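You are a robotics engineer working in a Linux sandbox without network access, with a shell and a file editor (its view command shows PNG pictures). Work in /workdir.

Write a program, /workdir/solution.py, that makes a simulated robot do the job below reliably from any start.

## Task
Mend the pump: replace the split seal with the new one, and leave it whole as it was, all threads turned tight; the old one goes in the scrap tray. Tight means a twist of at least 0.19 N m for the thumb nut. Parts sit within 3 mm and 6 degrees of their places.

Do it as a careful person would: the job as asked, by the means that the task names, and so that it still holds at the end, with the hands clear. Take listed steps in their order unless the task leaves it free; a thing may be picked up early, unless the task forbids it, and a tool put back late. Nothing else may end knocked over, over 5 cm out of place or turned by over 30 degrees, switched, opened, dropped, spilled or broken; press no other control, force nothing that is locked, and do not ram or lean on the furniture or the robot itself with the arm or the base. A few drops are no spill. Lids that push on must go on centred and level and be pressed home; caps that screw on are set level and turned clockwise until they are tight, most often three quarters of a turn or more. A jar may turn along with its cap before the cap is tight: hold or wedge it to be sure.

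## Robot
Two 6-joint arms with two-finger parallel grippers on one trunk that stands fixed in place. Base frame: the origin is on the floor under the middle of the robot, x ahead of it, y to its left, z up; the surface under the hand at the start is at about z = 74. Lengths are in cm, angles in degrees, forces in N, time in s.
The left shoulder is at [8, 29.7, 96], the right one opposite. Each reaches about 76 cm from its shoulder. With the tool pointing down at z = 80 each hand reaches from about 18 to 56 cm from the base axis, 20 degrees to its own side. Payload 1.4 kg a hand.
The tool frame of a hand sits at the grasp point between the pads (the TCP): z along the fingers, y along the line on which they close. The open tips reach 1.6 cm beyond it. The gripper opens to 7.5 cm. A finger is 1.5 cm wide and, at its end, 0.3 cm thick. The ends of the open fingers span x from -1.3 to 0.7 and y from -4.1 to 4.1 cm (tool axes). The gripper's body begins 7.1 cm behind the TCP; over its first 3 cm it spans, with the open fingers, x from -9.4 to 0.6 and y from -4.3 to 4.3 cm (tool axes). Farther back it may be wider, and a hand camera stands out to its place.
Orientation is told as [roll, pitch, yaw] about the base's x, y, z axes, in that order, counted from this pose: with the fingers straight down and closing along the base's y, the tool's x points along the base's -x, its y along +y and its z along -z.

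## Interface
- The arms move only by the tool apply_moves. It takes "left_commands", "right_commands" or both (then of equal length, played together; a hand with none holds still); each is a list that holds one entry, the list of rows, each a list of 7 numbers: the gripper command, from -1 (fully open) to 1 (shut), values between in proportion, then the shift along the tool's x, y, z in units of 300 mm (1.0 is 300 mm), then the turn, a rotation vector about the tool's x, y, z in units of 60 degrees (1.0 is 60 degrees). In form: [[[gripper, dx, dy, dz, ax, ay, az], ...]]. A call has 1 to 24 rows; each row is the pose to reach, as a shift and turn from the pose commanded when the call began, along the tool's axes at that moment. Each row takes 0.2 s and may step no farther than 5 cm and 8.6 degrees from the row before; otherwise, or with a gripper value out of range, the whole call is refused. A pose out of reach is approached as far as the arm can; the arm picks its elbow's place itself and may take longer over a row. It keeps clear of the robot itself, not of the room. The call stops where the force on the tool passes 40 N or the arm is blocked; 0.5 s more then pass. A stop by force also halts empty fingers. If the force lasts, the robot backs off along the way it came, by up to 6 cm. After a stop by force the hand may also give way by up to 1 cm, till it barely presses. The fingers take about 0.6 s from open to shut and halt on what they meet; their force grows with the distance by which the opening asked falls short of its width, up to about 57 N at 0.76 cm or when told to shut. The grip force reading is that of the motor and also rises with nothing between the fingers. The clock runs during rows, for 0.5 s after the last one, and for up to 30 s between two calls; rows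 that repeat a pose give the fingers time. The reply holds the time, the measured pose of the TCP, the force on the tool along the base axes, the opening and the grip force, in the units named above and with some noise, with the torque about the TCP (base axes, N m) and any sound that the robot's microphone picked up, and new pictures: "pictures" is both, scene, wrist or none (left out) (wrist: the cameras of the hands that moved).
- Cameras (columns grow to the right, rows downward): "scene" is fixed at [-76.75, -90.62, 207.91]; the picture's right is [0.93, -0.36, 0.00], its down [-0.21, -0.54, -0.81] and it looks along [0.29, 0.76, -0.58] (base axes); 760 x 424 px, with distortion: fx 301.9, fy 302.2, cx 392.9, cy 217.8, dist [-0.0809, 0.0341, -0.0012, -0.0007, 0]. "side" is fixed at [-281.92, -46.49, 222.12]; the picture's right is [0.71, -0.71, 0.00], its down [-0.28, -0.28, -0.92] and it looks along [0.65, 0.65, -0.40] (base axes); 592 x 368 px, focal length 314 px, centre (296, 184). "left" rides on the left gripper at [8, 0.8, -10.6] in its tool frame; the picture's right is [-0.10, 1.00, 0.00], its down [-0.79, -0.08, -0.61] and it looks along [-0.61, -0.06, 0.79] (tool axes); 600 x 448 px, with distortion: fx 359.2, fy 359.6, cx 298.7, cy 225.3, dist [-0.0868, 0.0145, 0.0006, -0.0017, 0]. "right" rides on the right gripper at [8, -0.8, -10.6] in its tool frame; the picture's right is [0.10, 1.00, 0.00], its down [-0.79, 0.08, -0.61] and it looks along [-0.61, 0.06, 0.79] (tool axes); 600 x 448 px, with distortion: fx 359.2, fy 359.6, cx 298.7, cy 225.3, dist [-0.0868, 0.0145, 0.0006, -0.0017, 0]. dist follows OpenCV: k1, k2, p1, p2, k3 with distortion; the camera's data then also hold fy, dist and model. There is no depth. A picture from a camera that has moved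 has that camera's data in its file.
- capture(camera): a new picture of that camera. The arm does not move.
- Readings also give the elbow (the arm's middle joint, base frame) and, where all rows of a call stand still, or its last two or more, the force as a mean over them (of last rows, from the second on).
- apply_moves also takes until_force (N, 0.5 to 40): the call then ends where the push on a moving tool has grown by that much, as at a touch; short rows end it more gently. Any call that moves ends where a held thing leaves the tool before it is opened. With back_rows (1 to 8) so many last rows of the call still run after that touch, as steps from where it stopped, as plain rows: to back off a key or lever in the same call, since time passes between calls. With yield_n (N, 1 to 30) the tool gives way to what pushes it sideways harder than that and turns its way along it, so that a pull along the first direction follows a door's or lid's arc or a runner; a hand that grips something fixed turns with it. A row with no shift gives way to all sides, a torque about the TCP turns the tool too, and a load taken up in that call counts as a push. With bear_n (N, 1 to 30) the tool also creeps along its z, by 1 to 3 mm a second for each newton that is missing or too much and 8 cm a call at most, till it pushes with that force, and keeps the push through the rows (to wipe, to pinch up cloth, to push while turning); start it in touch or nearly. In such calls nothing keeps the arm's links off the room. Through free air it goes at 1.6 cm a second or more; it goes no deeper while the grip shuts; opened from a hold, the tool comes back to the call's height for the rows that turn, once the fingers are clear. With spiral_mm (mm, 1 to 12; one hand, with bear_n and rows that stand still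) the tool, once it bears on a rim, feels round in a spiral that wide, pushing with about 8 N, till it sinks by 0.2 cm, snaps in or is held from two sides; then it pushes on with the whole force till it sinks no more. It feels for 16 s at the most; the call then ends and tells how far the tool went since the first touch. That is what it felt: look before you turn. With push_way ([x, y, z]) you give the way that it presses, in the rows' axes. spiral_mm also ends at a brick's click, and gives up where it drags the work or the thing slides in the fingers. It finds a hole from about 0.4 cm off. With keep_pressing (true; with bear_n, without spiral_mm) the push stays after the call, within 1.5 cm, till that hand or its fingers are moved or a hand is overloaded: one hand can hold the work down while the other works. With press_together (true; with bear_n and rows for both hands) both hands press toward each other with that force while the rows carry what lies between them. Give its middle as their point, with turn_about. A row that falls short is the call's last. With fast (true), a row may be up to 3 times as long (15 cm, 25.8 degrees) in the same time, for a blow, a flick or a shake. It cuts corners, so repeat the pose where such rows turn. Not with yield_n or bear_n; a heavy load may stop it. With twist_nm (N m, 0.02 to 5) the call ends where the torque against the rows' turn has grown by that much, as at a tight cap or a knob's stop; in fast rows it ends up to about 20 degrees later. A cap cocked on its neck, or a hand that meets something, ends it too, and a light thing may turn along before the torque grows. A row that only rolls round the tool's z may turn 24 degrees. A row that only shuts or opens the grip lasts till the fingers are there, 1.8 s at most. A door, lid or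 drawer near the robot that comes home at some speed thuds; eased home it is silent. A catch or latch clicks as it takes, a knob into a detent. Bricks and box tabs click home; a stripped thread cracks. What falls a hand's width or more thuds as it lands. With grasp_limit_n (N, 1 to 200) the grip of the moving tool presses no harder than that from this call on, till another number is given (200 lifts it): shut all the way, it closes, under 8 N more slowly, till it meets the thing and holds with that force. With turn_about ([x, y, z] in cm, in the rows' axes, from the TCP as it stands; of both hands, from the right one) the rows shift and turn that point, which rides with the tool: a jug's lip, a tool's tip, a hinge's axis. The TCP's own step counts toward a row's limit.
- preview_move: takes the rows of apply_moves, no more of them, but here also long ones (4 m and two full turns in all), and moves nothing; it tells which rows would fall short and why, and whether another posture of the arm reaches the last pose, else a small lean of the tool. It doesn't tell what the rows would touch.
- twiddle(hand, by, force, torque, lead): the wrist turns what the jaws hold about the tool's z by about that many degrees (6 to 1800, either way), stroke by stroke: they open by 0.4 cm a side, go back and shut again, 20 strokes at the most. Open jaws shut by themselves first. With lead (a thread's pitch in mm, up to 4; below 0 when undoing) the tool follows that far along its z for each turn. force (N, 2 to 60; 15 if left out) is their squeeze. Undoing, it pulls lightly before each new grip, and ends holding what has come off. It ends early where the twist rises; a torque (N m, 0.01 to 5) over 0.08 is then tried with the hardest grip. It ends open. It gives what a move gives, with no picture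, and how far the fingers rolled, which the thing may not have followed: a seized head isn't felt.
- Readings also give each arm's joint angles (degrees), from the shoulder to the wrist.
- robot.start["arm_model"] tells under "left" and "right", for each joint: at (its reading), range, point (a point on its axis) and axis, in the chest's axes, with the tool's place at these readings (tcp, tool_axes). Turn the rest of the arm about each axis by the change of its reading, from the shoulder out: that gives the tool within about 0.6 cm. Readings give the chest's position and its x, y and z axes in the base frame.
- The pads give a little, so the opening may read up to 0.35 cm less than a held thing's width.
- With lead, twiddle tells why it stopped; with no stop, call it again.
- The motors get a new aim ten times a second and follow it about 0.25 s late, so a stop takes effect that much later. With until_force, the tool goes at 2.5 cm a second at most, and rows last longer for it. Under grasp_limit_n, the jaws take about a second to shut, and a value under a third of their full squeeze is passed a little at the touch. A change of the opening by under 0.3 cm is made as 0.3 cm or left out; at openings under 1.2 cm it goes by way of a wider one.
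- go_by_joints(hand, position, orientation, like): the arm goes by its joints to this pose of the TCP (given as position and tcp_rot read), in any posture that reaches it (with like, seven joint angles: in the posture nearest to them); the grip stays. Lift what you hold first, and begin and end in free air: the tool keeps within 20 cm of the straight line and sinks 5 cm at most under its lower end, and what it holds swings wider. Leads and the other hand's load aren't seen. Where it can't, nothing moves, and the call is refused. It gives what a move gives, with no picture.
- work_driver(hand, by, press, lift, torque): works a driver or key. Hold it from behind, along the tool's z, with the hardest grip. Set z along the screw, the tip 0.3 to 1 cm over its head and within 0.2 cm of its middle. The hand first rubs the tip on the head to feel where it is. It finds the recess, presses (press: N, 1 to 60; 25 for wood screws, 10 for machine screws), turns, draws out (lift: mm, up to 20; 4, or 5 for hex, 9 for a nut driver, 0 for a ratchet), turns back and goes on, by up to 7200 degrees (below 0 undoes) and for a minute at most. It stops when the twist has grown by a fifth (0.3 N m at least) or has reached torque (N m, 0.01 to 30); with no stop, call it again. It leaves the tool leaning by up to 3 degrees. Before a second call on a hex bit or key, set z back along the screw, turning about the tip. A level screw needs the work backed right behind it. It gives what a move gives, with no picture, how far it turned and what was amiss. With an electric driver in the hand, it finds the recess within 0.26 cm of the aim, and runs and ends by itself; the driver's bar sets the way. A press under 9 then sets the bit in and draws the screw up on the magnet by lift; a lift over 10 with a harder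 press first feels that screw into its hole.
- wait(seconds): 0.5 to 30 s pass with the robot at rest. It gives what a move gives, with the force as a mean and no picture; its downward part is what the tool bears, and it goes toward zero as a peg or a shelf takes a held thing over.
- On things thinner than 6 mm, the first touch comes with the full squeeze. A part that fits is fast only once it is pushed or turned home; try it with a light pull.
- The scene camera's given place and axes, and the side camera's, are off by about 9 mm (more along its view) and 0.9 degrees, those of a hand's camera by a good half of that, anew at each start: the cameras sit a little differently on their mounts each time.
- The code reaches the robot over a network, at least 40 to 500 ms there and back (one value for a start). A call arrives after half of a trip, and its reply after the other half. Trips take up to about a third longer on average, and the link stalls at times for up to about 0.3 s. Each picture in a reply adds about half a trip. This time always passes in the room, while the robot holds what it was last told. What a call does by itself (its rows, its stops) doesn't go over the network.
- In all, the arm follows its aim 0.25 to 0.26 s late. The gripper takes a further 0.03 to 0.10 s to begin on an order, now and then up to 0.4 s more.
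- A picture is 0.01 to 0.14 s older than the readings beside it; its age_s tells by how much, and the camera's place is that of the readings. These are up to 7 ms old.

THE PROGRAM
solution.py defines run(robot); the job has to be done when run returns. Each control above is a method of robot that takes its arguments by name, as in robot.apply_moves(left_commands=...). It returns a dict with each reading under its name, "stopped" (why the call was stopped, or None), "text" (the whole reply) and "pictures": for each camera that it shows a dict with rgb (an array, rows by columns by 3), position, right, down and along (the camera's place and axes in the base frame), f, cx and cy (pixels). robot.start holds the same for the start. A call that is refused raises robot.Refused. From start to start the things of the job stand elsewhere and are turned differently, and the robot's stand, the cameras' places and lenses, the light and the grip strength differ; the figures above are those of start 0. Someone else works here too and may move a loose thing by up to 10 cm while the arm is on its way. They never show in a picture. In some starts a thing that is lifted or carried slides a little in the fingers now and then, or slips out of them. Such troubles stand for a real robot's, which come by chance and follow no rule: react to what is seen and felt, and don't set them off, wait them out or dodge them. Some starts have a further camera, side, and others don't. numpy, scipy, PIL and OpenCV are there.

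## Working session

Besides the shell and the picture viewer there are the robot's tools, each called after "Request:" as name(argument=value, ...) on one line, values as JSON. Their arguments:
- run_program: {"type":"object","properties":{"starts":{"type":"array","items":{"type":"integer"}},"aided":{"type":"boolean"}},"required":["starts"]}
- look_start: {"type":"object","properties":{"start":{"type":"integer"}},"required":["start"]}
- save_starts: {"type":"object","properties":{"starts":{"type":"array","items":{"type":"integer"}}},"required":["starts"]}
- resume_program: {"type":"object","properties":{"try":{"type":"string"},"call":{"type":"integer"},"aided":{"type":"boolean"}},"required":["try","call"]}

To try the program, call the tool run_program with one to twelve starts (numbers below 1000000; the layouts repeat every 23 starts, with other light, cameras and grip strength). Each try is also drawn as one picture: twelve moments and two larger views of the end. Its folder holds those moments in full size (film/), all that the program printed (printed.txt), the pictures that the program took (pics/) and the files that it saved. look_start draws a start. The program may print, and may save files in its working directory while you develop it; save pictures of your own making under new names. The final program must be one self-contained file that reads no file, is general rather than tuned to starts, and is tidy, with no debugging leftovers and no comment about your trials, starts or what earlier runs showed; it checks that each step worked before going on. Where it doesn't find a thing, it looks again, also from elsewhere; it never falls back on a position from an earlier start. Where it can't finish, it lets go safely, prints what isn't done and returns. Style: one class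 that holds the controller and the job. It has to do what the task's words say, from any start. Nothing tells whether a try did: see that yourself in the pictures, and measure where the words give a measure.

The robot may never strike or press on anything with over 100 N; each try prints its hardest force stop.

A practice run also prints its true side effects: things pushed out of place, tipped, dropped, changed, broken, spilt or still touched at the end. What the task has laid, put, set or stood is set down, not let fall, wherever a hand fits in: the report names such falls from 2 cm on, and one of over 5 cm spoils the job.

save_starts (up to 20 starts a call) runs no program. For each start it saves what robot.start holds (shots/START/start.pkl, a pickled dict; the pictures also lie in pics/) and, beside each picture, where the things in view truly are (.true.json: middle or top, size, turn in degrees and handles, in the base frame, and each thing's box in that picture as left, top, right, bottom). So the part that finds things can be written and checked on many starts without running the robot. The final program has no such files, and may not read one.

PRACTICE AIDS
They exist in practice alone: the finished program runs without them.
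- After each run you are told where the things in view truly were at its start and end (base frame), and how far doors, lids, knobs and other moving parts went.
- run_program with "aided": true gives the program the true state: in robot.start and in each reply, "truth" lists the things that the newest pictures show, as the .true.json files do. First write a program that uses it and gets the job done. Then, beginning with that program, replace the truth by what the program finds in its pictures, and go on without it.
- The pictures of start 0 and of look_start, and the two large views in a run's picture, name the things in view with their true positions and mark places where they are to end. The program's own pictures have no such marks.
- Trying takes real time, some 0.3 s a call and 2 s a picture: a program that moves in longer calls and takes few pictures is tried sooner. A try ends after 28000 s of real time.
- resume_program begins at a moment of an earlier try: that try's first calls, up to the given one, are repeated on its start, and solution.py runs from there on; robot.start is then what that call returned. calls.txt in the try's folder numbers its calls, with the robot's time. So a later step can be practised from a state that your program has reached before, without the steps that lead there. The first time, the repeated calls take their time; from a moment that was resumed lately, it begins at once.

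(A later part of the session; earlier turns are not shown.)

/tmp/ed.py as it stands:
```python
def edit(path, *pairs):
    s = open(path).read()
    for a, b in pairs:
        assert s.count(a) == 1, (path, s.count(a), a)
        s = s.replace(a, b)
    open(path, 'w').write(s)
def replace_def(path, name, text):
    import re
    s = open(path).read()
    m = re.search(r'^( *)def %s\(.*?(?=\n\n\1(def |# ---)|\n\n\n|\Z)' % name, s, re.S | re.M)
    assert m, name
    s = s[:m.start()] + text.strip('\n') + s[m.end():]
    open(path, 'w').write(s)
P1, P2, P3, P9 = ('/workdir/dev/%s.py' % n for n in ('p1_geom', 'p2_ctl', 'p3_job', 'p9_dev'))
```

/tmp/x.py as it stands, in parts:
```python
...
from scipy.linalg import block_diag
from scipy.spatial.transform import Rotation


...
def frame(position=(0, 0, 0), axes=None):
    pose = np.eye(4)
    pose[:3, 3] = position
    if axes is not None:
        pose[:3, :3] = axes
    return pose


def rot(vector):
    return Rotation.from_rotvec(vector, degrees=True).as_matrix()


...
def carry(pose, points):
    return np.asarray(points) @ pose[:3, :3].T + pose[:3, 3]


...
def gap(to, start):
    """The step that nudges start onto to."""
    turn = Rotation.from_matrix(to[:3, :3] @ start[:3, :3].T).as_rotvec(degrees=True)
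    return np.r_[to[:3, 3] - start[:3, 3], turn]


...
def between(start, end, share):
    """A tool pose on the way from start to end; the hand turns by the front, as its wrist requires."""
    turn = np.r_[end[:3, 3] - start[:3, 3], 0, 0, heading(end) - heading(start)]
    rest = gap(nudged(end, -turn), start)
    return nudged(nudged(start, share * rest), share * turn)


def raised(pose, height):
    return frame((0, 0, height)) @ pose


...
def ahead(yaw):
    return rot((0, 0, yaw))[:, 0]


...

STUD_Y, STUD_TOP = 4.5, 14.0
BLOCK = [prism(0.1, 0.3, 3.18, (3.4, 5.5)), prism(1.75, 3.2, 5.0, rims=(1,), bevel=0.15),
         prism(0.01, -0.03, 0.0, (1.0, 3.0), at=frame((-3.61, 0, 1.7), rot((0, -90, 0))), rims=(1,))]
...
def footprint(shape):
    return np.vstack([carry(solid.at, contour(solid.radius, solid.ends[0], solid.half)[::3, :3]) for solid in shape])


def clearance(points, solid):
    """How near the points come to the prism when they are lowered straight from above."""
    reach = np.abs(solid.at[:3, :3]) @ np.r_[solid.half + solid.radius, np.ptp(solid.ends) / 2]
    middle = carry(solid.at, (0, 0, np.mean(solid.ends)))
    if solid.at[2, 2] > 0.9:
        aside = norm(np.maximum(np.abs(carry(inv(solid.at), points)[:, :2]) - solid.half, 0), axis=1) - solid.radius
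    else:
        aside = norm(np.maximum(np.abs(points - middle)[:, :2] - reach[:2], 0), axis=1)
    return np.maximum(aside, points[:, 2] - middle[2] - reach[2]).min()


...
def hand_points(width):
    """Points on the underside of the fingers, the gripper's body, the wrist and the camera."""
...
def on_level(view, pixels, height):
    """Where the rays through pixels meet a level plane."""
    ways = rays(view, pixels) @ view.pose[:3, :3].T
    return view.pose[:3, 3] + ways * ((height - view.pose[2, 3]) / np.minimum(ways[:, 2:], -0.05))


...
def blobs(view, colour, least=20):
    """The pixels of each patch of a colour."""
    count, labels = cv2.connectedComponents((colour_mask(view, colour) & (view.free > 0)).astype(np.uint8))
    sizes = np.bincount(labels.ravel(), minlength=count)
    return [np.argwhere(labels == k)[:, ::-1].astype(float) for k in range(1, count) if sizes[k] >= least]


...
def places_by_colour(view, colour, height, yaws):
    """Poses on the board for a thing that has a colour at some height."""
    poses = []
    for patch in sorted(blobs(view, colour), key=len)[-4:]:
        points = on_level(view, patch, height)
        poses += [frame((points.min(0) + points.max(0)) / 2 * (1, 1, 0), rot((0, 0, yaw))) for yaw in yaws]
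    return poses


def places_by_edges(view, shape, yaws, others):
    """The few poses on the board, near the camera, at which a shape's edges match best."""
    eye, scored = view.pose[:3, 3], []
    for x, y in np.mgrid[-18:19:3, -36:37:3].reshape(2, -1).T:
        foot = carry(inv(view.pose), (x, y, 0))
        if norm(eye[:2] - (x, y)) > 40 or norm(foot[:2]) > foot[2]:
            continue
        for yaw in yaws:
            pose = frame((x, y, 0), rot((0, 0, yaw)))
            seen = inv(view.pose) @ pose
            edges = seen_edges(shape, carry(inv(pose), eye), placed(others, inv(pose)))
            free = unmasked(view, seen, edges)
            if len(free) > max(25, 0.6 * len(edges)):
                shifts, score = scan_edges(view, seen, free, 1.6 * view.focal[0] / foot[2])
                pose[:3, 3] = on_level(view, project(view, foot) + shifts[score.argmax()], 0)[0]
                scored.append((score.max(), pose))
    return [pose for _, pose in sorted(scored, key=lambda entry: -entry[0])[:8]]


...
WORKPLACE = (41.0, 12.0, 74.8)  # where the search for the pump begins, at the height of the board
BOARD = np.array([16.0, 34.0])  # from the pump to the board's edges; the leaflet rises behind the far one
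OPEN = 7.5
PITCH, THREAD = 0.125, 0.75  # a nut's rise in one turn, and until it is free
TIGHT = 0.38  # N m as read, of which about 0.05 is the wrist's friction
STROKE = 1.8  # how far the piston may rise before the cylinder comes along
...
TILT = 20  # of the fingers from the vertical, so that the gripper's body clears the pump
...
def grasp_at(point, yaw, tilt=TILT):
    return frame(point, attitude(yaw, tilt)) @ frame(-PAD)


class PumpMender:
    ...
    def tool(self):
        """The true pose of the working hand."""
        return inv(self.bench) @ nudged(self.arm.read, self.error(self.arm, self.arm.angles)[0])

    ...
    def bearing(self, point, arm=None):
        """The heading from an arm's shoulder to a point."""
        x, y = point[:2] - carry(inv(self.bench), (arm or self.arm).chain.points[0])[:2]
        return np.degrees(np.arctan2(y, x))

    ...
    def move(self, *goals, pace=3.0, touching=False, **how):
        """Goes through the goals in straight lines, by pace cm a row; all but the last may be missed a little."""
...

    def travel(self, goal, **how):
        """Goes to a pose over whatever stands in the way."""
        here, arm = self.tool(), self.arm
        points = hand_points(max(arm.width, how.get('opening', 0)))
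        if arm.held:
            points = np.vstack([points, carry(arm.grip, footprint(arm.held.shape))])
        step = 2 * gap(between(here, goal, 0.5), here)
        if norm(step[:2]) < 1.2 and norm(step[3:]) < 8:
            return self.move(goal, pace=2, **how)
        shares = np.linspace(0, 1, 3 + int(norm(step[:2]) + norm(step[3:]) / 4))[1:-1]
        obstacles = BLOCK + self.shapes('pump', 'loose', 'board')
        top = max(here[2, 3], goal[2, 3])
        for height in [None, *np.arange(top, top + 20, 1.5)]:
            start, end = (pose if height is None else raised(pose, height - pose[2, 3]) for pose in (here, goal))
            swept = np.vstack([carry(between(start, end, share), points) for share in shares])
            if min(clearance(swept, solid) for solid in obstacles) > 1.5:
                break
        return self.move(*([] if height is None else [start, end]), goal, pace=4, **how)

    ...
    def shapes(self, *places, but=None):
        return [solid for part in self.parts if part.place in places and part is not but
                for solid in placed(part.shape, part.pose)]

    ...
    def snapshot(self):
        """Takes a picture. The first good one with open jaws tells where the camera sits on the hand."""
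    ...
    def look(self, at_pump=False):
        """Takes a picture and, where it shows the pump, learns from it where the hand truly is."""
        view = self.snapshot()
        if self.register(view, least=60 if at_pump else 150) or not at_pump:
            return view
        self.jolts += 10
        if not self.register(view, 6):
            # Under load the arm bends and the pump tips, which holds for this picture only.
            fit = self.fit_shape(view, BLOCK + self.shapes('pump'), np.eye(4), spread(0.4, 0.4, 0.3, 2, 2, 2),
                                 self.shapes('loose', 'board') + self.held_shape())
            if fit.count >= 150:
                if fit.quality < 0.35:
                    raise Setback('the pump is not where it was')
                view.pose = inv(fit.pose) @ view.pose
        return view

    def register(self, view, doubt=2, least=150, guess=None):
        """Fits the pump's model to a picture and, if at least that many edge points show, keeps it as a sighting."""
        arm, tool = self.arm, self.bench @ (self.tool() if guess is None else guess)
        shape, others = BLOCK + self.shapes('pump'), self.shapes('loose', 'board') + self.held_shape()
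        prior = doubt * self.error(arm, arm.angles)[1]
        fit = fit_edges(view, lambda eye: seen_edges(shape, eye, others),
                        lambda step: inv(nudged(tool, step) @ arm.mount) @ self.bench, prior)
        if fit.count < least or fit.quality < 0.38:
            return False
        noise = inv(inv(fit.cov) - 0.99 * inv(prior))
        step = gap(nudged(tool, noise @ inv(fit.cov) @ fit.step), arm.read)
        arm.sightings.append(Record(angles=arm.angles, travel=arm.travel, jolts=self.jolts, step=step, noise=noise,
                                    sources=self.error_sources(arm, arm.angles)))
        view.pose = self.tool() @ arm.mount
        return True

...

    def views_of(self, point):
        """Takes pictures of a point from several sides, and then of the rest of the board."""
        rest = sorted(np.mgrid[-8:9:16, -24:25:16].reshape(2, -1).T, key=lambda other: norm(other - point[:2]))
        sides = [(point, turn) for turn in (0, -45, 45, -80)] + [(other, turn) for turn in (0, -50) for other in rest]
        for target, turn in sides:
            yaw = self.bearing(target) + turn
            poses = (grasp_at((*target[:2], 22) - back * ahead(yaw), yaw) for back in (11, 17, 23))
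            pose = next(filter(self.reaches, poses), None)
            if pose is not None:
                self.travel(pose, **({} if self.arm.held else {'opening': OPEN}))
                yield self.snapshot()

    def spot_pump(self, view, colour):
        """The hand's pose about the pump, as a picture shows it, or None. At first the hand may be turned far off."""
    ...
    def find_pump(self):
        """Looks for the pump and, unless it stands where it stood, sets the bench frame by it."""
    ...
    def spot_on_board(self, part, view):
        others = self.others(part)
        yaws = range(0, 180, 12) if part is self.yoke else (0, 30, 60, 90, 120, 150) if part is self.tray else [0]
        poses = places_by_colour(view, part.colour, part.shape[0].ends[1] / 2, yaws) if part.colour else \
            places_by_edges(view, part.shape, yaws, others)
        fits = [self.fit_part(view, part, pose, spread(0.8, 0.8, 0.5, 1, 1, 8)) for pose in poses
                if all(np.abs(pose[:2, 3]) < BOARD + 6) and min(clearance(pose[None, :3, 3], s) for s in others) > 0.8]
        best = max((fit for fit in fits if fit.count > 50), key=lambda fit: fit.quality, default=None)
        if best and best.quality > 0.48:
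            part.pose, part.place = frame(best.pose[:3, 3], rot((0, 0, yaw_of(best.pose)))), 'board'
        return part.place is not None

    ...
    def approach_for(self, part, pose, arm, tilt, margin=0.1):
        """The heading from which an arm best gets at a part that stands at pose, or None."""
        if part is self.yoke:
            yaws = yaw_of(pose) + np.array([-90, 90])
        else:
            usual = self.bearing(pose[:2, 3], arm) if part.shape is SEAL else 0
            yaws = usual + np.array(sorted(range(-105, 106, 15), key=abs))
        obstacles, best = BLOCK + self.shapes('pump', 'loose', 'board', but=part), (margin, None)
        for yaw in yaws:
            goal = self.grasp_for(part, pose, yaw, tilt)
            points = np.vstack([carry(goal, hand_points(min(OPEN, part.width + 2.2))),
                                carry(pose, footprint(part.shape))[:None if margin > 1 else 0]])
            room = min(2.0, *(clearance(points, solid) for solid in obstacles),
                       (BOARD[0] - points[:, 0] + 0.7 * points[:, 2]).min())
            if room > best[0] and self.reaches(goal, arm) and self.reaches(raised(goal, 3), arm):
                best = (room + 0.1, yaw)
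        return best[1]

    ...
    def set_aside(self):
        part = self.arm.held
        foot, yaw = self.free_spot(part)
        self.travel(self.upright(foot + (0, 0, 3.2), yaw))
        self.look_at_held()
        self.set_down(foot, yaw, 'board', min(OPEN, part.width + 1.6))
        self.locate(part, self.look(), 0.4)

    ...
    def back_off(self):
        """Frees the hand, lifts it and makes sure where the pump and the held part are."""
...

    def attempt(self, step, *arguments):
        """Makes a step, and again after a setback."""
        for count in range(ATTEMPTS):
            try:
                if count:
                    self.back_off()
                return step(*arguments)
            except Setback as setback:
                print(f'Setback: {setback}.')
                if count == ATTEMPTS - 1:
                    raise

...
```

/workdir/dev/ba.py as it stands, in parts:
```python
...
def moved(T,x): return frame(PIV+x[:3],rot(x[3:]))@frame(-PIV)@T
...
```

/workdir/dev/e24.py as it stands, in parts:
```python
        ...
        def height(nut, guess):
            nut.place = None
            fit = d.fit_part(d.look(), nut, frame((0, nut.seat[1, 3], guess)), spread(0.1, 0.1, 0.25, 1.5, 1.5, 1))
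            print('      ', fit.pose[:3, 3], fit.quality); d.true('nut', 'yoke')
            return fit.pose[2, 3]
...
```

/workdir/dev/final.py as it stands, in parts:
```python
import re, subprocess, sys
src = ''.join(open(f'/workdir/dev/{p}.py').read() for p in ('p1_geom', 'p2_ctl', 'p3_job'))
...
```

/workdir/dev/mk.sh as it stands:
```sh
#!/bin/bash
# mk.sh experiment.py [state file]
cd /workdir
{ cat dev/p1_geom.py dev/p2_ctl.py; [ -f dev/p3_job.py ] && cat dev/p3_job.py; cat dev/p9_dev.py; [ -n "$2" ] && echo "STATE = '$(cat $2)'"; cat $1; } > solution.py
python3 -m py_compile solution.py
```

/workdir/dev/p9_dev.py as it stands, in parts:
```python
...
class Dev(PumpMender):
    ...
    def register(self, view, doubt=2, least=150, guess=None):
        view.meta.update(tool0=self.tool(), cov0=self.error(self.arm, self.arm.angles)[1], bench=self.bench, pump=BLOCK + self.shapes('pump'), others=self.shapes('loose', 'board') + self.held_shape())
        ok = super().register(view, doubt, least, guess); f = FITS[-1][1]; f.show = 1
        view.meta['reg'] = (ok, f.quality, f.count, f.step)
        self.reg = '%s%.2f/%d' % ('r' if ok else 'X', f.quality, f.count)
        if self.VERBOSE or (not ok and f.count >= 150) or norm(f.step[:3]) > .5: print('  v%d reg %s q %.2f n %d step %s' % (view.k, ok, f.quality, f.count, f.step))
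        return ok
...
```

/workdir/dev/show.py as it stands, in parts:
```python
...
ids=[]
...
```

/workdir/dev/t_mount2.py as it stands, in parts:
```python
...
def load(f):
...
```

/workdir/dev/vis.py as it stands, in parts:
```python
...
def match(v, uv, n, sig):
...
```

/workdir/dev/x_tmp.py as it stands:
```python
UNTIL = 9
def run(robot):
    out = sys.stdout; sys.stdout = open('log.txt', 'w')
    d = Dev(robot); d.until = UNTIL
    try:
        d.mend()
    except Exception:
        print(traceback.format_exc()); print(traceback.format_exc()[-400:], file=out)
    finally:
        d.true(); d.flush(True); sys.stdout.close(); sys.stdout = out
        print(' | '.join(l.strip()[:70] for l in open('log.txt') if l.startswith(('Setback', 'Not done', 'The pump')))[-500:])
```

View /workdir/pics/s.png

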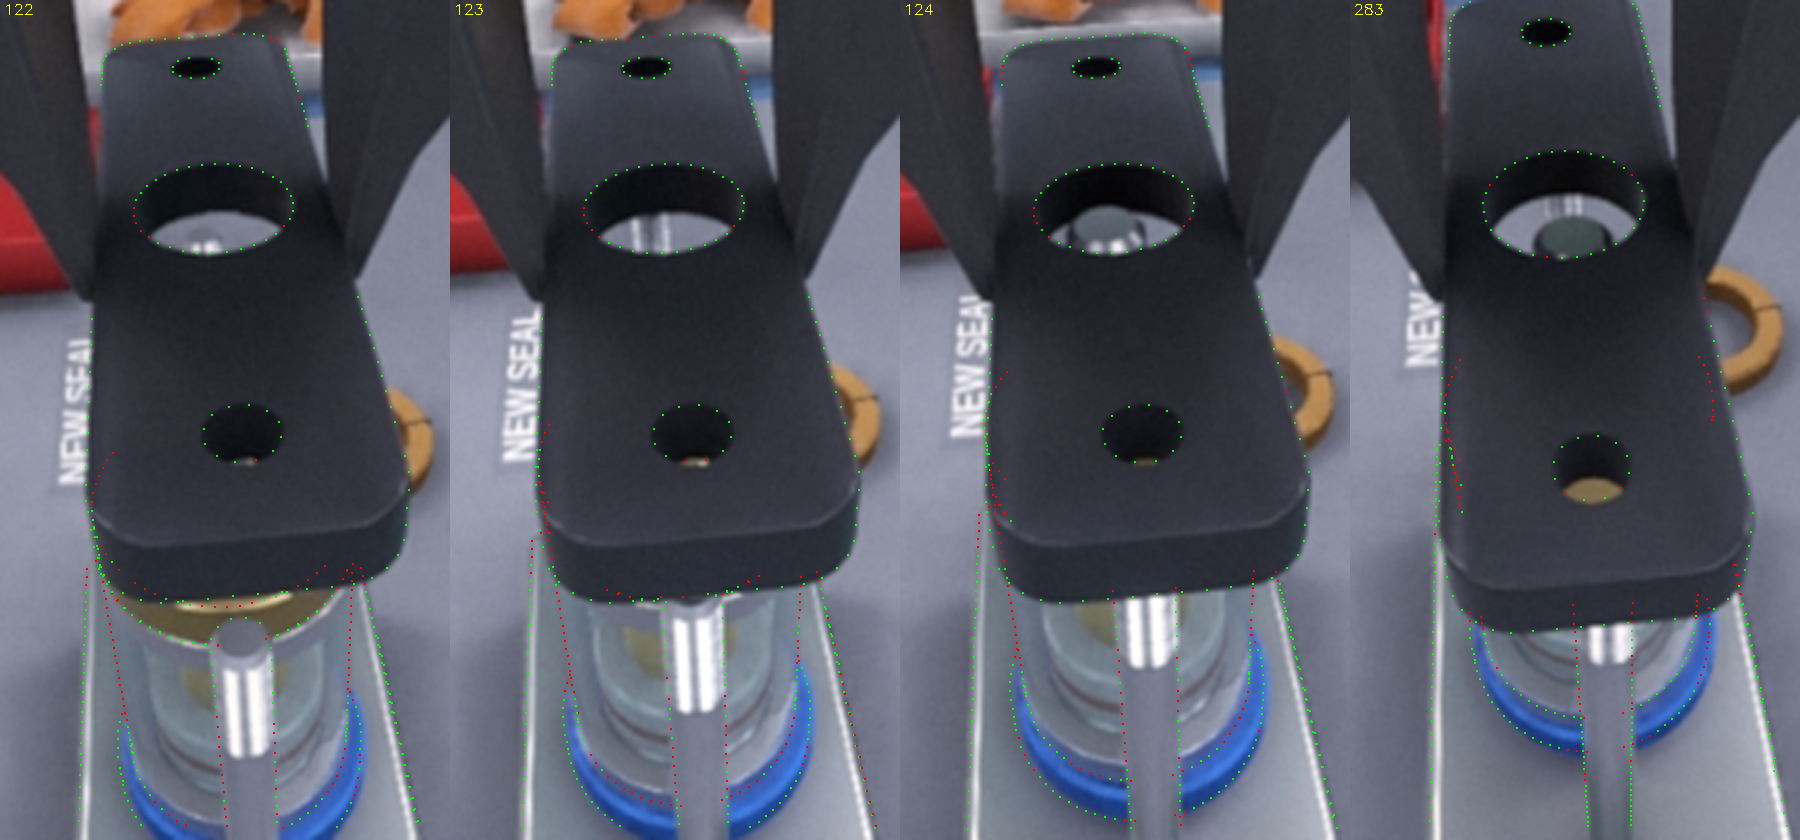

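```bash
cd /workdir && cat > dev/an21.py <<'E'
import glob,re,pickle,numpy as np
np.set_printoptions(precision=2,suppress=True,linewidth=200)
n=0
for r in sorted(glob.glob('runs/0[345]*_start*')):
    if r<'runs/036' or not glob.glob(r+'/log.txt'): continue
    cur='';out=[]
    for l in open(r+'/log.txt'):
        if l.startswith('>>'): cur=l[3:].split(' call')[0]
        m=re.match(r'\s+v(\d+) reg False q ([\d.]+) n (\d+)',l)
        if m and int(m[3])>=60 and float(m[2])<.38:
            k=int(m[1])
            try: d=pickle.load(open(f'{r}/v{k:03d}.pkl','rb'))
            except Exception: continue
            g=d['meta']['reg']
            if abs(g[1]-float(m[2]))<.006 and g[2]==int(m[3]) : continue
            if out and out[-1][0]==k: continue
            b=[t['centre'] for t in d['meta']['truth'] or [] if t['name']=='valve block']
            out.append((k,cur,m[2],m[3],g,b))
    for k,cur,q,c,g,b in out:
        if np.linalg.norm(g[3][:2])>.2 or abs(g[3][5])>1.5: print(r[5:],k,cur,'|',q,c,'->',int(g[0]),round(g[1],2),g[2],g[3],b and b[0][:2])
        else: n+=1
print('small',n)
E
python3 dev/an21.py | cut -c1-170
```

```text
036_start9 64 old seal: pump -> board | 0.37 335 -> 1 0.44 327 [-0.02 -0.34 -0.06 -0.04 -0.28 -0.34] [44.0, 1.0]
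045_start11 104 new seal: loose -> pump | 0.21 373 -> 0 0.29 355 [ 0.32 -0.04  0.04  0.19 -0.2  -2.19] [48.4, 16.2]
045_start6 88 new seal: loose -> pump | 0.10 358 -> 1 0.49 287 [ 1.84 -0.61  0.02  0.22 -0.01  1.4 ] [42.2, 16.9]
046_start11 101 new seal: loose -> pump | 0.14 382 -> 0 0.2 385 [ 0.69  0.71 -0.02  0.07 -0.25  0.63] [47.6, 16.5]
046_start11 156 new seal: loose -> pump | 0.29 344 -> 0 0.36 344 [ 0.23 -0.07 -0.16  0.06  0.9   0.01] [47.4, 16.5]
046_start11 157 new seal: loose -> pump | 0.37 271 -> 1 0.4 272 [ 0.19  0.08 -0.07 -0.05  0.62  1.12] [47.4, 16.5]
047_start7 113 new seal: loose -> pump | 0.31 362 -> 1 0.6 341 [ 0.22  0.07  0.07  0.29  0.07 -2.44] [48.6, 5.9]
049_start11 94 new seal: loose -> pump | 0.11 320 -> 0 0.32 284 [ 1.   -0.35  0.12 -0.36 -0.53 -1.22] [47.8, 16.5]
052_start24 125 yoke: hand -> pump | 0.36 275 -> 1 0.51 226 [-0.16 -0.74  0.03  0.06 -0.07 -0.58] [39.0, 11.0]
small 5
```

```bash
cd /workdir && cat > dev/an22.py <<'E'
import glob,re,pickle,numpy as np
for r in sorted(glob.glob('runs/0[2345]*_start*')):
    if not glob.glob(r+'/log.txt'): continue
    L=open(r+'/log.txt').read().split('\n');cur=''
    for i,l in enumerate(L):
        if l.startswith('>>'): cur=l[3:]
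        if 'slipped out' in l and l.startswith('Setback'):
            key='nut' if 'nut' in l else 'yoke' if 'yoke' in l else 'cylin' if 'cyl' in l else 'new' if 'new' in l else 'split'
            T=[x for x in L[i:i+12] if 'truth' in x][:2]
            st=[x for x in L[max(0,i-4):i] if 'stopped' in x]
            print(r[5:],cur,'|',st and re.sub(r'.*call (\d+).*row (\d+).*',r'c\1 r\2',st[-1]),'|',[p.strip() for p in T[-1].replace('truth','').split(';') if key in p] if T else '')
E
python3 dev/an22.py | cut -c1-190; for r in runs/04[0-9]_start* runs/05[02]_start*; do [ -f $r/log.txt ] && grep -q '^The pump' $r/log.txt && echo -n "${r#runs/} "; done
```

```text
032_start2 yoke: pump -> board call 99 t 231.3 left | c107 r6 | ['yoke 0,0,12.1 y-90']
032_start2 yoke: hand -> board call 122 t 261.9 left | c123 r12 | ['yoke 0.9,17.2,0.5 y-90']
032_start9 old seal: pump -> board call 148 t 298.9 left | c253 r11 | ['split 1.1,-0.8,4.9 t29']
034_start9 left nut: hand -> board call 42 t 108.2 left | c46 r7 | ['nut -4.1,-1.9,14', 'nut 4.1,1.9,13.4']
035_start2 right nut: board -> pump call 316 t 479.4 left | c324 r4 | ['nut -9.4,27,0.8', 'nut -9.2,21,0.8']
036_start10 old seal: hand -> board call 158 t 345.5 left | [] | ['split 1.2,0.2,4.9 t29']
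036_start4 cylinder: pump -> board call 114 t 266.1 left | c124 r5 | ['cylin -6.8,0.9,3.2']
038_start10 old seal: loose -> board call 165 t 357.4 left | c178 r3 | ['split 0.5,0,4.9 t29']
038_start10 old seal: loose -> board call 185 t 389.3 left | c198 r4 | ['split 0.4,0,4.9 t28']
038_start10 old seal: loose -> board call 205 t 421.7 left | c218 r4 | 
041_start10 old seal: hand -> board call 160 t 342.6 left | [] | ['split 0.4,0,4.8 t28']
041_start10 old seal: hand -> tray call 565 t 1028.0 right | [] | ['split 9.1,-27.7,0.9']
041_start15 old seal: hand -> board call 157 t 304.4 left | [] | ['split 1.1,-0.8,4.9 t30']
041_start15 yoke: board -> pump call 283 t 464.4 left | c291 r4 | ['yoke 6.6,17.2,0.5 y-91']
041_start5 old seal: pump -> board call 131 t 316.8 left | c160 r3 | ['split 1.4,-0.3,4.9 t29']
041_start5 old seal: loose -> board call 167 t 375.2 left | c180 r7 | ['split 0.9,0,4.9 t30']
041_start7 old seal: hand -> board call 188 t 397.2 left | Setback: stopped in row 15 (left hand): the force on the tool passed its limit at 40 N (the readings are from after the stop); the 
045_start7 new seal: hand -> pump call 235 t 461.7 left | [] | ['new -0.1,-0.3,4.8 t26']
050_start18 right nut: hand -> board call 86 t 216.3 left | c87 r24 | ['nut -6.2,26.8,0.8', 'nut -6,20.8,0.8']
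050_start23 yoke: pump -> board call 91 t 265.8 left | c100 r7 | ['yoke 0,0,12.3 y-89 t6']
050_start25 new seal: hand -> pump call 204 t 425.4 left | [] | ['new 0.6,-0.6,4.9 t29']
050_start25 yoke: board -> pump call 379 t 692.2 left | c387 r4 | ['yoke 1.4,17.2,0.5 y-91']
050_start25 left nut: board -> pump call 481 t 906.1 left | c489 r4 | ['nut -9,26.5,0.8', 'nut -0.1,-4.5,13.4']
052_start24 right nut: board -> pump call 672 t 889.4 left | c680 r4 | ['nut -3.2,27,0.8', 'nut -3.5,21.4,0.8']
052_start32 left nut: hand -> board call 50 t 124.1 left | c51 r8 | ['nut -22.3,47.6,0', 'nut 0,-4.5,13.4']
041_start1 041_start10 041_start15 041_start3 041_start5 045_start11 045_start12 045_start13 045_start16 045_start17 045_start6 046_start11 047_start7 048_start12 049_start11 050_start13 050_start18 050_start19 050_start23 050_start25 050_start30 050_start34 052_start24 052_start26 052_start27 052_start28 052_start29 052_start33 052_start35 052_start37 052_start38 
```

```bash
cd /workdir && python3 - <<'E'
import pickle,numpy as np
d=pickle.load(open('runs/052_start32/v027.pkl','rb'))
for t in d['meta']['truth']:
    if 'nut' in t['name'] or 'board' in t['name'] or 'tray' in t['name']: print({k:v for k,v in t.items()})
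E
RAW=1 python3 dev/show.py 052_start32 4 0.7 all 25 26 27 28 29 30 31 32 33 34 35 36 37 38 39 40
```

```text
{'name': 'thumb nut', 'centre': [21.7, 48.6, 74.8], 'size': [2.7, 2.7, 1.6], 'yaw': -175.0, 'tilt': 0, 'foot_top_z': [74.0, 75.6]}
{'name': 'thumb nut', 'centre': [44.0, -3.5, 88.2], 'size': [2.7, 2.7, 1.6], 'yaw': -90.0, 'tilt': 0, 'foot_top_z': [87.4, 89.0]}
{'name': 'scrap tray', 'top': [53.0, -25.5, 75.2], 'size': [9.6, 8.6], 'yaw': -90.0}
{'name': 'cloth tray', 'centre': [41.0, -47.5, 75.2], 'size': [22.0, 21.0, 2.5], 'yaw': -90.0, 'tilt': 0, 'foot_top_z': [74.0, 76.5]}
{'name': 'service board', 'centre': [44.0, 1.0, 74.4], 'size': [68.0, 32.0, 0.8], 'yaw': -90.0, 'tilt': 0, 'foot_top_z': [74.0, 74.8]}
{'name': 'scrap tray', 'centre': [53.0, -25.5, 76.2], 'size': [11.0, 10.0, 2.8], 'yaw': -90.0, 'tilt': 0, 'foot_top_z': [74.8, 77.6]}
```

View /workdir/pics/s.png

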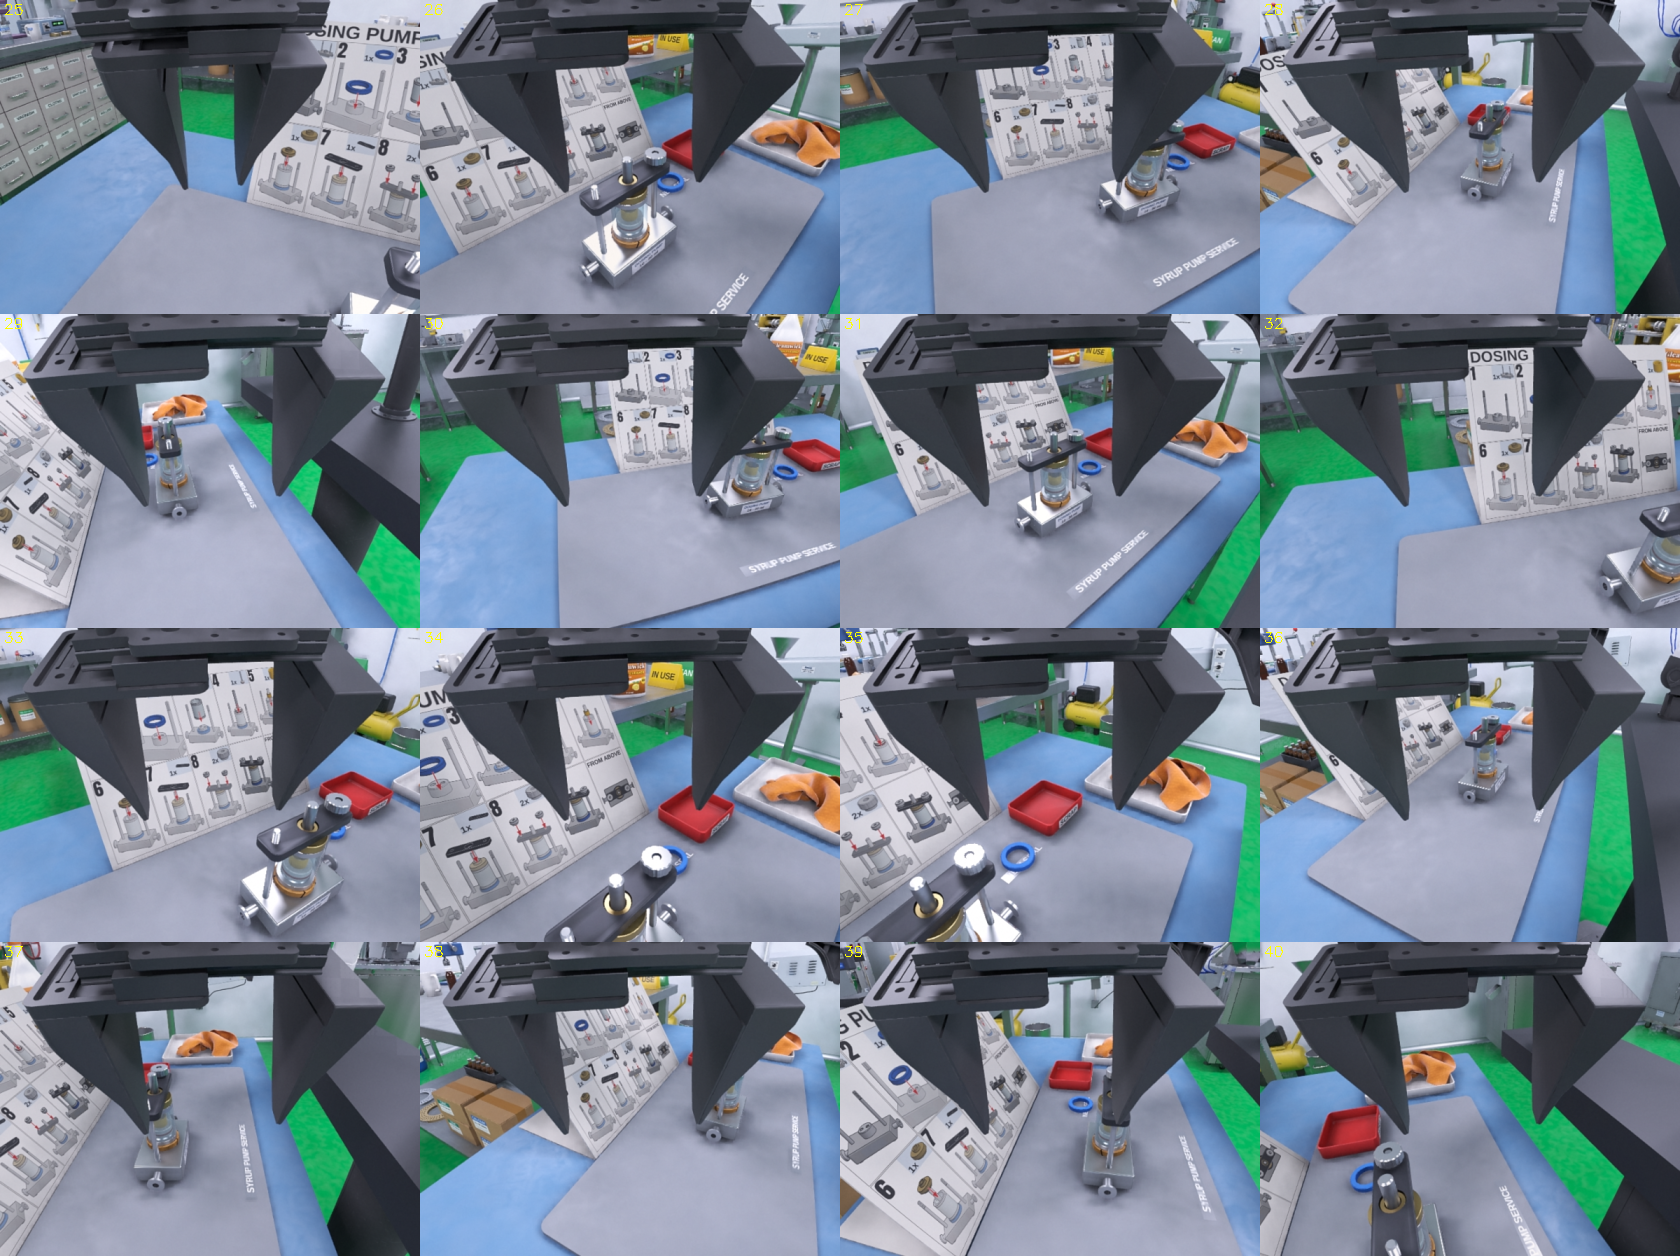

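```bash
cd /workdir && cat dev/ed.py && cat dev/up.sh && cat > /tmp/e.py <<'E'
exec(open('/workdir/dev/ed.py').read())
edit(P1,
("from scipy.spatial.transform import Rotation\n", "from scipy.ndimage import maximum_filter1d\nfrom scipy.spatial.transform import Rotation\n"),
('''def clearance(points, solid):
    """How near the points come to the prism when they are lowered straight from above."""
''','''def distances(points, solid):
    """How far the points are beside the prism, and how far above it."""
'''),
('''    return np.maximum(aside, points[:, 2] - middle[2] - reach[2]).min()
''','''    return aside, points[:, 2] - middle[2] - reach[2]


def clearance(points, shape):
    """How near the points come to a shape when they are lowered straight from above."""
    return min(np.maximum(*distances(points, solid)).min() for solid in shape)


def shortfall(points, shape, room):
    """How far the points have to rise to pass a shape with some room."""
    spaces = (distances(points, solid) for solid in shape)
    return max(np.max(room - above[aside < room], initial=0) for aside, above in spaces)


def ground(point):
    """The height of what lies under a point: the board, or the table round it."""
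    return 0.0 if all(np.abs(point[:2]) < BOARD) else -0.8
'''),
('''STUD_Y, STUD_TOP = 4.5, 14.0
''','''BOARD = np.array([16.0, 34.0])  # from the pump to the board's edges; the leaflet rises behind the far one
TABLE = np.array([(-27, -40), (22, 62)])  # the corners of the open space in which a lost part may lie
STUD_Y, STUD_TOP = 4.5, 14.0
'''),
('''    """Poses on the board for a thing that has a colour at some height."""
    poses = []
    for patch in sorted(blobs(view, colour), key=len)[-4:]:
        points = on_level(view, patch, height)
        poses += [frame((points.min(0) + points.max(0)) / 2 * (1, 1, 0), rot((0, 0, yaw))) for yaw in yaws]
''','''    """Poses on the board or the table for a thing that has a colour at some height."""
    poses = []
    for patch in sorted(blobs(view, colour), key=len)[-4:]:
        points = on_level(view, patch, height + ground(on_level(view, patch, height).mean(0)))
        poses += [frame((points.min(0) + points.max(0)) / 2 - (0, 0, height), rot((0, 0, yaw))) for yaw in yaws]
'''),
('''    """The few poses on the board, near the camera, at which a shape's edges match best."""
    eye, scored = view.pose[:3, 3], []
    for x, y in np.mgrid[-18:19:3, -36:37:3].reshape(2, -1).T:
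        foot = carry(inv(view.pose), (x, y, 0))
''','''    """The few poses on the board or the table, near the camera, at which a shape's edges match best."""
    eye, scored = view.pose[:3, 3], []
    for x, y in product(*(range(low, high, 3) for low, high in TABLE.T)):
        level = ground((x, y))
        foot = carry(inv(view.pose), (x, y, level))
'''),
("pose = frame((x, y, 0), rot((0, 0, yaw)))","pose = frame((x, y, level), rot((0, 0, yaw)))"),
("shifts[score.argmax()], 0)[0]","shifts[score.argmax()], level)[0]"),
)
edit(P2,
("BOARD = np.array([16.0, 34.0])  # from the pump to the board's edges; the leaflet rises behind the far one\n",""),
("def register(self, view, doubt=2, least=150, guess=None):","def register(self, view, doubt=2, least=150, quality=0.38, guess=None):"),
("if fit.count < least or fit.quality < 0.38:","if fit.count < least or fit.quality < quality:"),
('''        """Fits the pump's model to a picture and, if at least that many edge points show, keeps it as a sighting."""''',
 '''        """Fits the pump's model to a picture; with that many edge points and that quality, it is a sighting."""'''),
('''        if self.register(view, least=60 if at_pump else 150) or not at_pump:
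            return view
        self.jolts += 10
''','''        if not at_pump:
            self.register(view)
        if not at_pump or self.register(view, least=60, quality=0.33):
            return view
        self.jolts += 10
'''),
('''                if all(np.abs(pose[:2, 3]) < BOARD + 6) and min(clearance(pose[None, :3, 3], s) for s in others) > 0.8]''',
 '''                if np.all((TABLE[0] < pose[:2, 3]) & (pose[:2, 3] < TABLE[1]))
                and clearance(pose[None, :3, 3], others) > 0.8]'''),
)
replace_def(P2,'travel','''    def travel(self, goal, **how):
        """Goes to a pose over whatever stands in the way. A held part is carried low, so that it cannot fall far."""
        here, arm = self.tool(), self.arm
        step = 2 * gap(between(here, goal, 0.5), here)
        if norm(step[:2]) < 1.2 and norm(step[3:]) < 8:
            return self.move(goal, pace=2, **how)
        legs = 1 + int(max(norm(step[:2]) / 3.6, norm(step[3:]) / 13))
        course = [between(here, goal, share) for share in np.linspace(0, 1, 3 * legs + 1)]
        points = hand_points(max(arm.width, how.get('opening', 0)))
        if arm.held:
            points = np.vstack([points, carry(arm.grip, footprint(arm.held.shape))])
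            course = [raised(pose, min(here[2, 3], goal[2, 3]) - pose[2, 3]) for pose in course]
        obstacles, heights = BLOCK + self.shapes('pump', 'loose', 'board'), np.array(course)[:, 2, 3]
        rises = np.array([shortfall(carry(pose, points), obstacles, 1.8) for pose in course])
        tops = maximum_filter1d(np.where(rises > 0, heights + rises, 0), 7)
        tops = np.minimum(np.maximum.accumulate(tops), np.maximum.accumulate(tops[::-1])[::-1])
        return self.move(*map(raised, course[::3], np.maximum(tops - heights, 0)[::3]), goal, pace=4, **how)
''')
replace_def(P2,'views_of','''    def views_of(self, point):
        """Takes pictures of a point from several sides, and then of the rest of the board and the table."""
        rest = sorted(np.mgrid[-24:9:16, -24:57:16].reshape(2, -1).T, key=lambda other: norm(other - point[:2]))
        sides = [(point, turn) for turn in (0, -45, 45, -80)] + [(other, turn) for turn in (0, -50) for other in rest]
        for target, turn in sides:
            yaw = self.bearing(target) + turn
            poses = (grasp_at((*target[:2], 22) - back * ahead(yaw), yaw, tilt)
                     for back, tilt in ((11, TILT), (17, TILT), (23, TILT), (2, 0), (-5, -12)))
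            pose = next(filter(self.reaches, poses), None)
            if pose is not None:
                self.travel(pose, **({} if self.arm.held else {'opening': OPEN}))
                yield self.snapshot()
''')
edit(P3,
('''            room = min(2.0, *(clearance(points, solid) for solid in obstacles),
                       (BOARD[0] - points[:, 0] + 0.7 * points[:, 2]).min())
''','''            room = min(2.0, clearance(points, obstacles), (BOARD[0] - points[:, 0] + 0.7 * points[:, 2]).min())
'''),
('''    def attempt(self, step, *arguments):
''','''    def start_afresh(self):
        """Lays down what the hand holds, and looks for the pump as if it had been moved."""
        if self.arm.held:
            self.set_aside()
        self.jolts += 100
        self.find_pump()

    def attempt(self, step, *arguments):
'''),
('''                    self.back_off()
                return step(*arguments)
''','''                    self.back_off()
                if count and count % 2 == 0:
                    self.start_afresh()
                return step(*arguments)
'''),
('''                self.back_off()
                if self.arm.held:
                    self.set_aside()
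''','''                self.back_off()
            with suppress(Setback):
                if self.arm.held:
                    self.set_aside()
'''),
)
s=open('/workdir/dev/p9_dev.py').read()
s=s.replace("least=150, guess=None)","least=150, quality=0.38, guess=None)").replace("doubt, least, guess)","doubt, least, quality, guess)")
open('/workdir/dev/p9_dev.py','w').write(s)
E
python3 /tmp/e.py && grep -n 'clearance(' dev/p[123]_[gcj]*.py && python3 dev/final.py /tmp/x.py; ls runs/052_start32/state*
```

```text
def edit(path, *pairs):
    s = open(path).read()
    for a, b in pairs:
        assert s.count(a) == 1, (path, s.count(a), a)
        s = s.replace(a, b)
    open(path, 'w').write(s)
def replace_def(path, name, text):
    import re
    s = open(path).read()
    m = re.search(r'^( *)def %s\(.*?(?=\n\n\1(def |# ---)|\n\n\n|\Z)' % name, s, re.S | re.M)
    assert m, name
    s = s[:m.start()] + text.strip('\n') + s[m.end():]
    open(path, 'w').write(s)
P1, P2, P3, P9 = ('/workdir/dev/%s.py' % n for n in ('p1_geom', 'p2_ctl', 'p3_job', 'p9_dev'))
#!/bin/bash
# up.sh UNTIL RUN CALL
cd /workdir; (echo "UNTIL = $1"; cat dev/x_upto.py) > dev/x_tmp.py; dev/mk.sh dev/x_tmp.py runs/$2/state_$3.txt
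dev/p1_geom.py:272:def clearance(points, shape):
dev/p2_ctl.py:527:                and clearance(pose[None, :3, 3], others) > 0.8]
dev/p3_job.py:24:            room = min(2.0, clearance(points, obstacles), (BOARD[0] - points[:, 0] + 0.7 * points[:, 2]).min())
1706 lines; long: []
unused __init__
runs/052_start32/state_11.txt
runs/052_start32/state_118.txt
runs/052_start32/state_149.txt
runs/052_start32/state_17.txt
runs/052_start32/state_180.txt
runs/052_start32/state_3.txt
runs/052_start32/state_50.txt
runs/052_start32/state_56.txt
runs/052_start32/state_87.txt
```

```bash
cd /workdir && cat dev/x_upto.py && dev/up.sh 5 052_start32 56
```

```text
def run(robot):
    out = sys.stdout; sys.stdout = open('log.txt', 'w')
    d = Dev(robot); d.until = UNTIL
    try:
        d.mend()
    except Exception:
        print(traceback.format_exc()); print(traceback.format_exc()[-400:], file=out)
    finally:
        d.true(); d.flush(True); sys.stdout.close(); sys.stdout = out
        print(' | '.join(l.strip()[:70] for l in open('log.txt') if l.startswith(('Setback', 'Not done', 'The pump')))[-500:])
```

Request:
resume_program(try="052_start32", call=56, aided=true)

```text
start 32: the program ran to its end; ended at 463 s after 145 calls; force stops 0; side effects: none; picture: runs/053_start32/film.png
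truly, at the start (base frame, cm): new seal middle [49.7, -13.9, 75.3], turned 113.0 degrees; pump cylinder middle [44.0, 1.0, 82.2], turned -90.0 degrees; pump piston middle [44.0, 1.0, 85.0], turned -90.0 degrees; stroke spacer middle [44.0, 1.0, 82.2], turned -90.0 degrees; guide bush middle [44.0, 1.0, 86.0], turned -90.0 degrees; pump yoke middle [44.0, 1.0, 86.9], turned -90.0 degrees; thumb nut middle [44.0, 5.5, 88.2], turned -90.0 degrees; thumb nut middle [44.0, -3.5, 88.2], turned -90.0 degrees; split seal middle [44.0, 1.0, 78.5], turned -90.0 degrees; scrap tray top [53.0, -25.5, 75.2], turned -90.0 degrees; valve block middle [44.0, 1.0, 81.8], turned -90.0 degrees; service board middle [44.0, 1.0, 74.4], turned -90.0 degrees; scrap tray middle [53.0, -25.5, 76.2], turned -90.0 degrees; orange cloth middle [39.4, -47.4, 76.5], its own corners [[48.0, -44.8, 74.5], [46.2, -51.8, 74.5], [42.8, -51.5, 75.0], [33.3, -39.0, 74.5]], 26% lying open; cloth tray middle [41.0, -47.5, 75.2], turned -90.0 degrees
truly, at the end (base frame, cm): new seal middle [49.7, -13.9, 75.3], turned 113.0 degrees; pump cylinder middle [44.0, 1.0, 82.2], turned -90.0 degrees; pump piston middle [44.0, 1.0, 85.0], turned -90.0 degrees; stroke spacer middle [44.0, 1.0, 82.2], turned -90.0 degrees; guide bush middle [44.0, 1.0, 86.0], turned -90.0 degrees; pump yoke middle [44.0, 1.0, 86.9], turned -90.0 degrees; thumb nut middle [44.0, -3.5, 88.2], turned -90.0 degrees; split seal middle [44.0, 1.0, 78.5], turned -90.0 degrees; scrap tray top [53.0, -25.5, 75.2], turned -90.0 degrees; orange cloth middle [39.4, -47.4, 76.5], its own corners [[48.0, -44.8, 74.5], [46.2, -51.8, 74.5], [42.8, -51.5, 75.0], [33.3, -39.0, 74.5]], 26% lying open; cloth tray middle [41.0, -47.5, 75.2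], turned -90.0 degrees; scrap tray middle [53.0, -25.5, 76.2], turned -90.0 degrees
^^^^^^^^^^
  File "solution.py", line 1777, in attempt
    r = super().attempt(*a); self.done += 1
  File "solution.py", line 1689, in attempt
    self.back_off()
    ~~~~~~~~~~~~~^^
  File "solution.py", line 1785, in back_off
    if self.fails > 5 or self.total > 12: raise RuntimeError('dev limit')
                                          ^^^^^^^^^^^^^^^^^^^^^^^^^^^^^^^
RuntimeError: dev limit

Setback: a pose was out of reach. | Setback: a pose was out of reach. | Setback: a pose was out of reach. | Setback: a pose was out of reach. | Setback: a pose was out of reach. | Setback: a pose was out of reach.
```

```bash
cd /workdir && grep -v 'truth' runs/053_start32/log.txt | sed 's/ Fz / F/; s/^ *//' | cut -c1-420 | head -30; python3 - <<'E'
import pickle,numpy as np
st,L=pickle.load(open('runs/053_start32/log.pkl','rb'))
for k,kw,r in L[:26]:
    if k=='apply_moves': print(len(kw['left_commands'][0]),r['left_position'],r['left_tcp_rot'],r['left_joint angles'],r['left_elbow'])
E
```

```text
>> left nut: None -> board call 56 t 133.3 left
spot left nut  F1.1 w 7.44 v27 r0.62/694
spot left nut -26.02 2.44 -0.59 -0.1 -0.01 0.01 0.3 75 F-1.8 w 7.44 v28 r0.55/885
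spot left nut  F-1.5 w 7.44 v29 r0.67/650
spot left nut -23.84 8.46 -0.85 0.04 0 0 0.37 76 F-1.2 w 7.44 v30 r0.52/838
spot left nut -15.04 -4.26 -0.12 -0.01 0 0 0.29 65 F1.9 w 7.44 v31 r0.63/847
spot left nut -24.36 -0.37 -0.78 0.03 0.01 -0.01 0.22 68 F-1.2 w 7.44 v32 r0.65/1018
spot left nut 17.76 18.8 -0.81 -0.03 -0.04 0 0.35 74 F-2.0 w 7.44 v33 r0.64/463
spot left nut  F-1.5 w 7.44 v34 r0.66/952
spot left nut -23.83 -3.65 -0.83 -0.03 -0.08 0 0.26 73 F0.6 w 7.44 v35 r0.60/285
spot left nut -1.08 60.32 -0.78 0.09 -0.06 -0.01 0.41 75 F1.5 w 7.44 v36 X0.00/0
[call 77] left hand out of reach, approached as far as the arm can: row 12 (row 12: the arm would meet the robot's body; short by 1.2 cm and 4.0 degrees)
Setback: a pose was out of reach.
>> left nut: None -> board call 80 t 187.0 left
spot left nut  F-1.4 w 7.44 v38 r0.62/603
spot left nut -24.02 15.92 -1.13 0.06 -0.01 0 0.34 70 F-3.7 w 7.44 v39 r0.56/884
spot left nut  F-0.9 w 7.44 v40 r0.69/633
spot left nut -23.83 8.51 -0.86 0.02 0.01 0 0.37 76 F-1.4 w 7.44 v41 r0.52/832
spot left nut -15.08 -4.2 0.03 -0.02 0 0 0.27 65 F0.6 w 7.44 v42 r0.62/831
spot left nut -24.29 0.56 -0.81 -0.02 -0.12 0 0.26 56 F-2.0 w 7.44 v43 r0.64/1021
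spot left nut 20.66 16.66 -0.75 -0.02 -0.09 0 0.38 75 F-1.4 w 7.44 v44 r0.63/404
spot left nut  F-2.3 w 7.44 v45 r0.65/952
spot left nut -23.93 -3.71 -0.79 -0.03 -0.04 0 0.29 73 F1.2 w 7.44 v46 r0.60/283
spot left nut -1.21 60.3 -0.81 0.06 -0.03 0 0.42 75 F1.4 w 7.44 v47 X0.00/0
[call 101] left hand out of reach, approached as far as the arm can: row 12 (row 12: the arm would meet the robot's body; short by 1.2 cm and 4.0 degrees)
Setback: a pose was out of reach.
>> left nut: None -> board call 106 t 244.0 left
spot left nut  F1.3 w 7.44 v50 r0.62/689
spot left nut -26.03 2.4 -0.62 -0.07 -0.05 0 0.32 75 F-1.9 w 7.44 v51 r0.55/885
spot left nut  F-1.4 w 7.44 v52 r0.68/642
8 [29.77, 22.38, 98.1] [-0.1, -22.5, -18.4] [17.7, -16.3, 0.0, 118.6, 55.2, 89.7, -0.7] [0.92, 31.6, 121.29]
11 [35.42, 29.29, 98.04] [2.1, -20.7, -64.0] [-1.2, -1.1, 0.0, 104.9, 65.3, 72.3, -63.1] [7.51, 30.0, 122.4]
19 [38.73, 17.9, 97.93] [-2.1, -1.9, 26.8] [15.3, 21.5, 0.0, 78.8, 76.9, 89.8, 42.1] [17.28, 26.88, 120.59]
23 [42.12, 30.45, 98.0] [2.3, -18.9, -98.7] [-2.8, 19.3, 0.0, 80.8, 81.5, 71.0, -101.4] [16.72, 30.51, 120.89]
17 [24.82, 26.84, 98.28] [0.3, -22.2, -10.3] [9.7, -29.4, 0.0, 125.9, 61.2, 90.1, -0.5] [-4.8, 31.8, 119.01]
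7 [26.37, 15.1, 98.37] [-0.7, -22.3, -35.2] [35.8, -15.4, 0.0, 117.3, 55.8, 89.5, 0.5] [1.9, 32.91, 121.51]
8 [40.68, 25.93, 98.11] [0.2, -22.1, -7.2] [6.7, 5.9, 0.0, 98.4, 53.6, 90.0, -0.5] [10.69, 29.41, 122.29]
7 [41.43, 12.84, 98.07] [-0.5, -22.2, -25.1] [25.7, 15.7, 0.0, 86.8, 55.3, 89.8, 0.6] [14.21, 26.01, 121.38]
11 [18.02, 25.59, 98.05] [0.0, -1.7, -20.0] [20.1, -23.8, 0.0, 122.9, 79.2, 90.0, 0.2] [-2.1, 33.0, 120.21]
11 [25.27, 37.73, 98.19] [0.7, -21.9, 19.0] [-21.5, -25.3, 0.0, 123.9, 59.4, 89.8, -2.4] [-2.61, 26.57, 119.9]
15 [12.25, 24.74, 98.37] [0.4, -22.9, -46.1] [38.7, -55.3, 0.0, 132.7, 79.8, 87.5, -6.8] [-9.41, 42.29, 110.99]
2 [12.25, 24.74, 98.36] [0.4, -22.9, -46.1] [38.7, -55.3, 0.0, 132.7, 79.8, 87.5, -6.8] [-9.41, 42.29, 110.99]
2 [11.9, 25.11, 98.94] [0.4, -21.1, -46.8] [38.3, -54.0, 0.0, 130.8, 82.2, 87.3, -7.9] [-9.2, 41.99, 111.49]
8 [29.31, 22.82, 97.62] [1.0, -21.1, -18.7] [17.8, -16.3, 0.0, 119.4, 55.7, 90.7, -0.8] [0.91, 31.62, 121.29]
```

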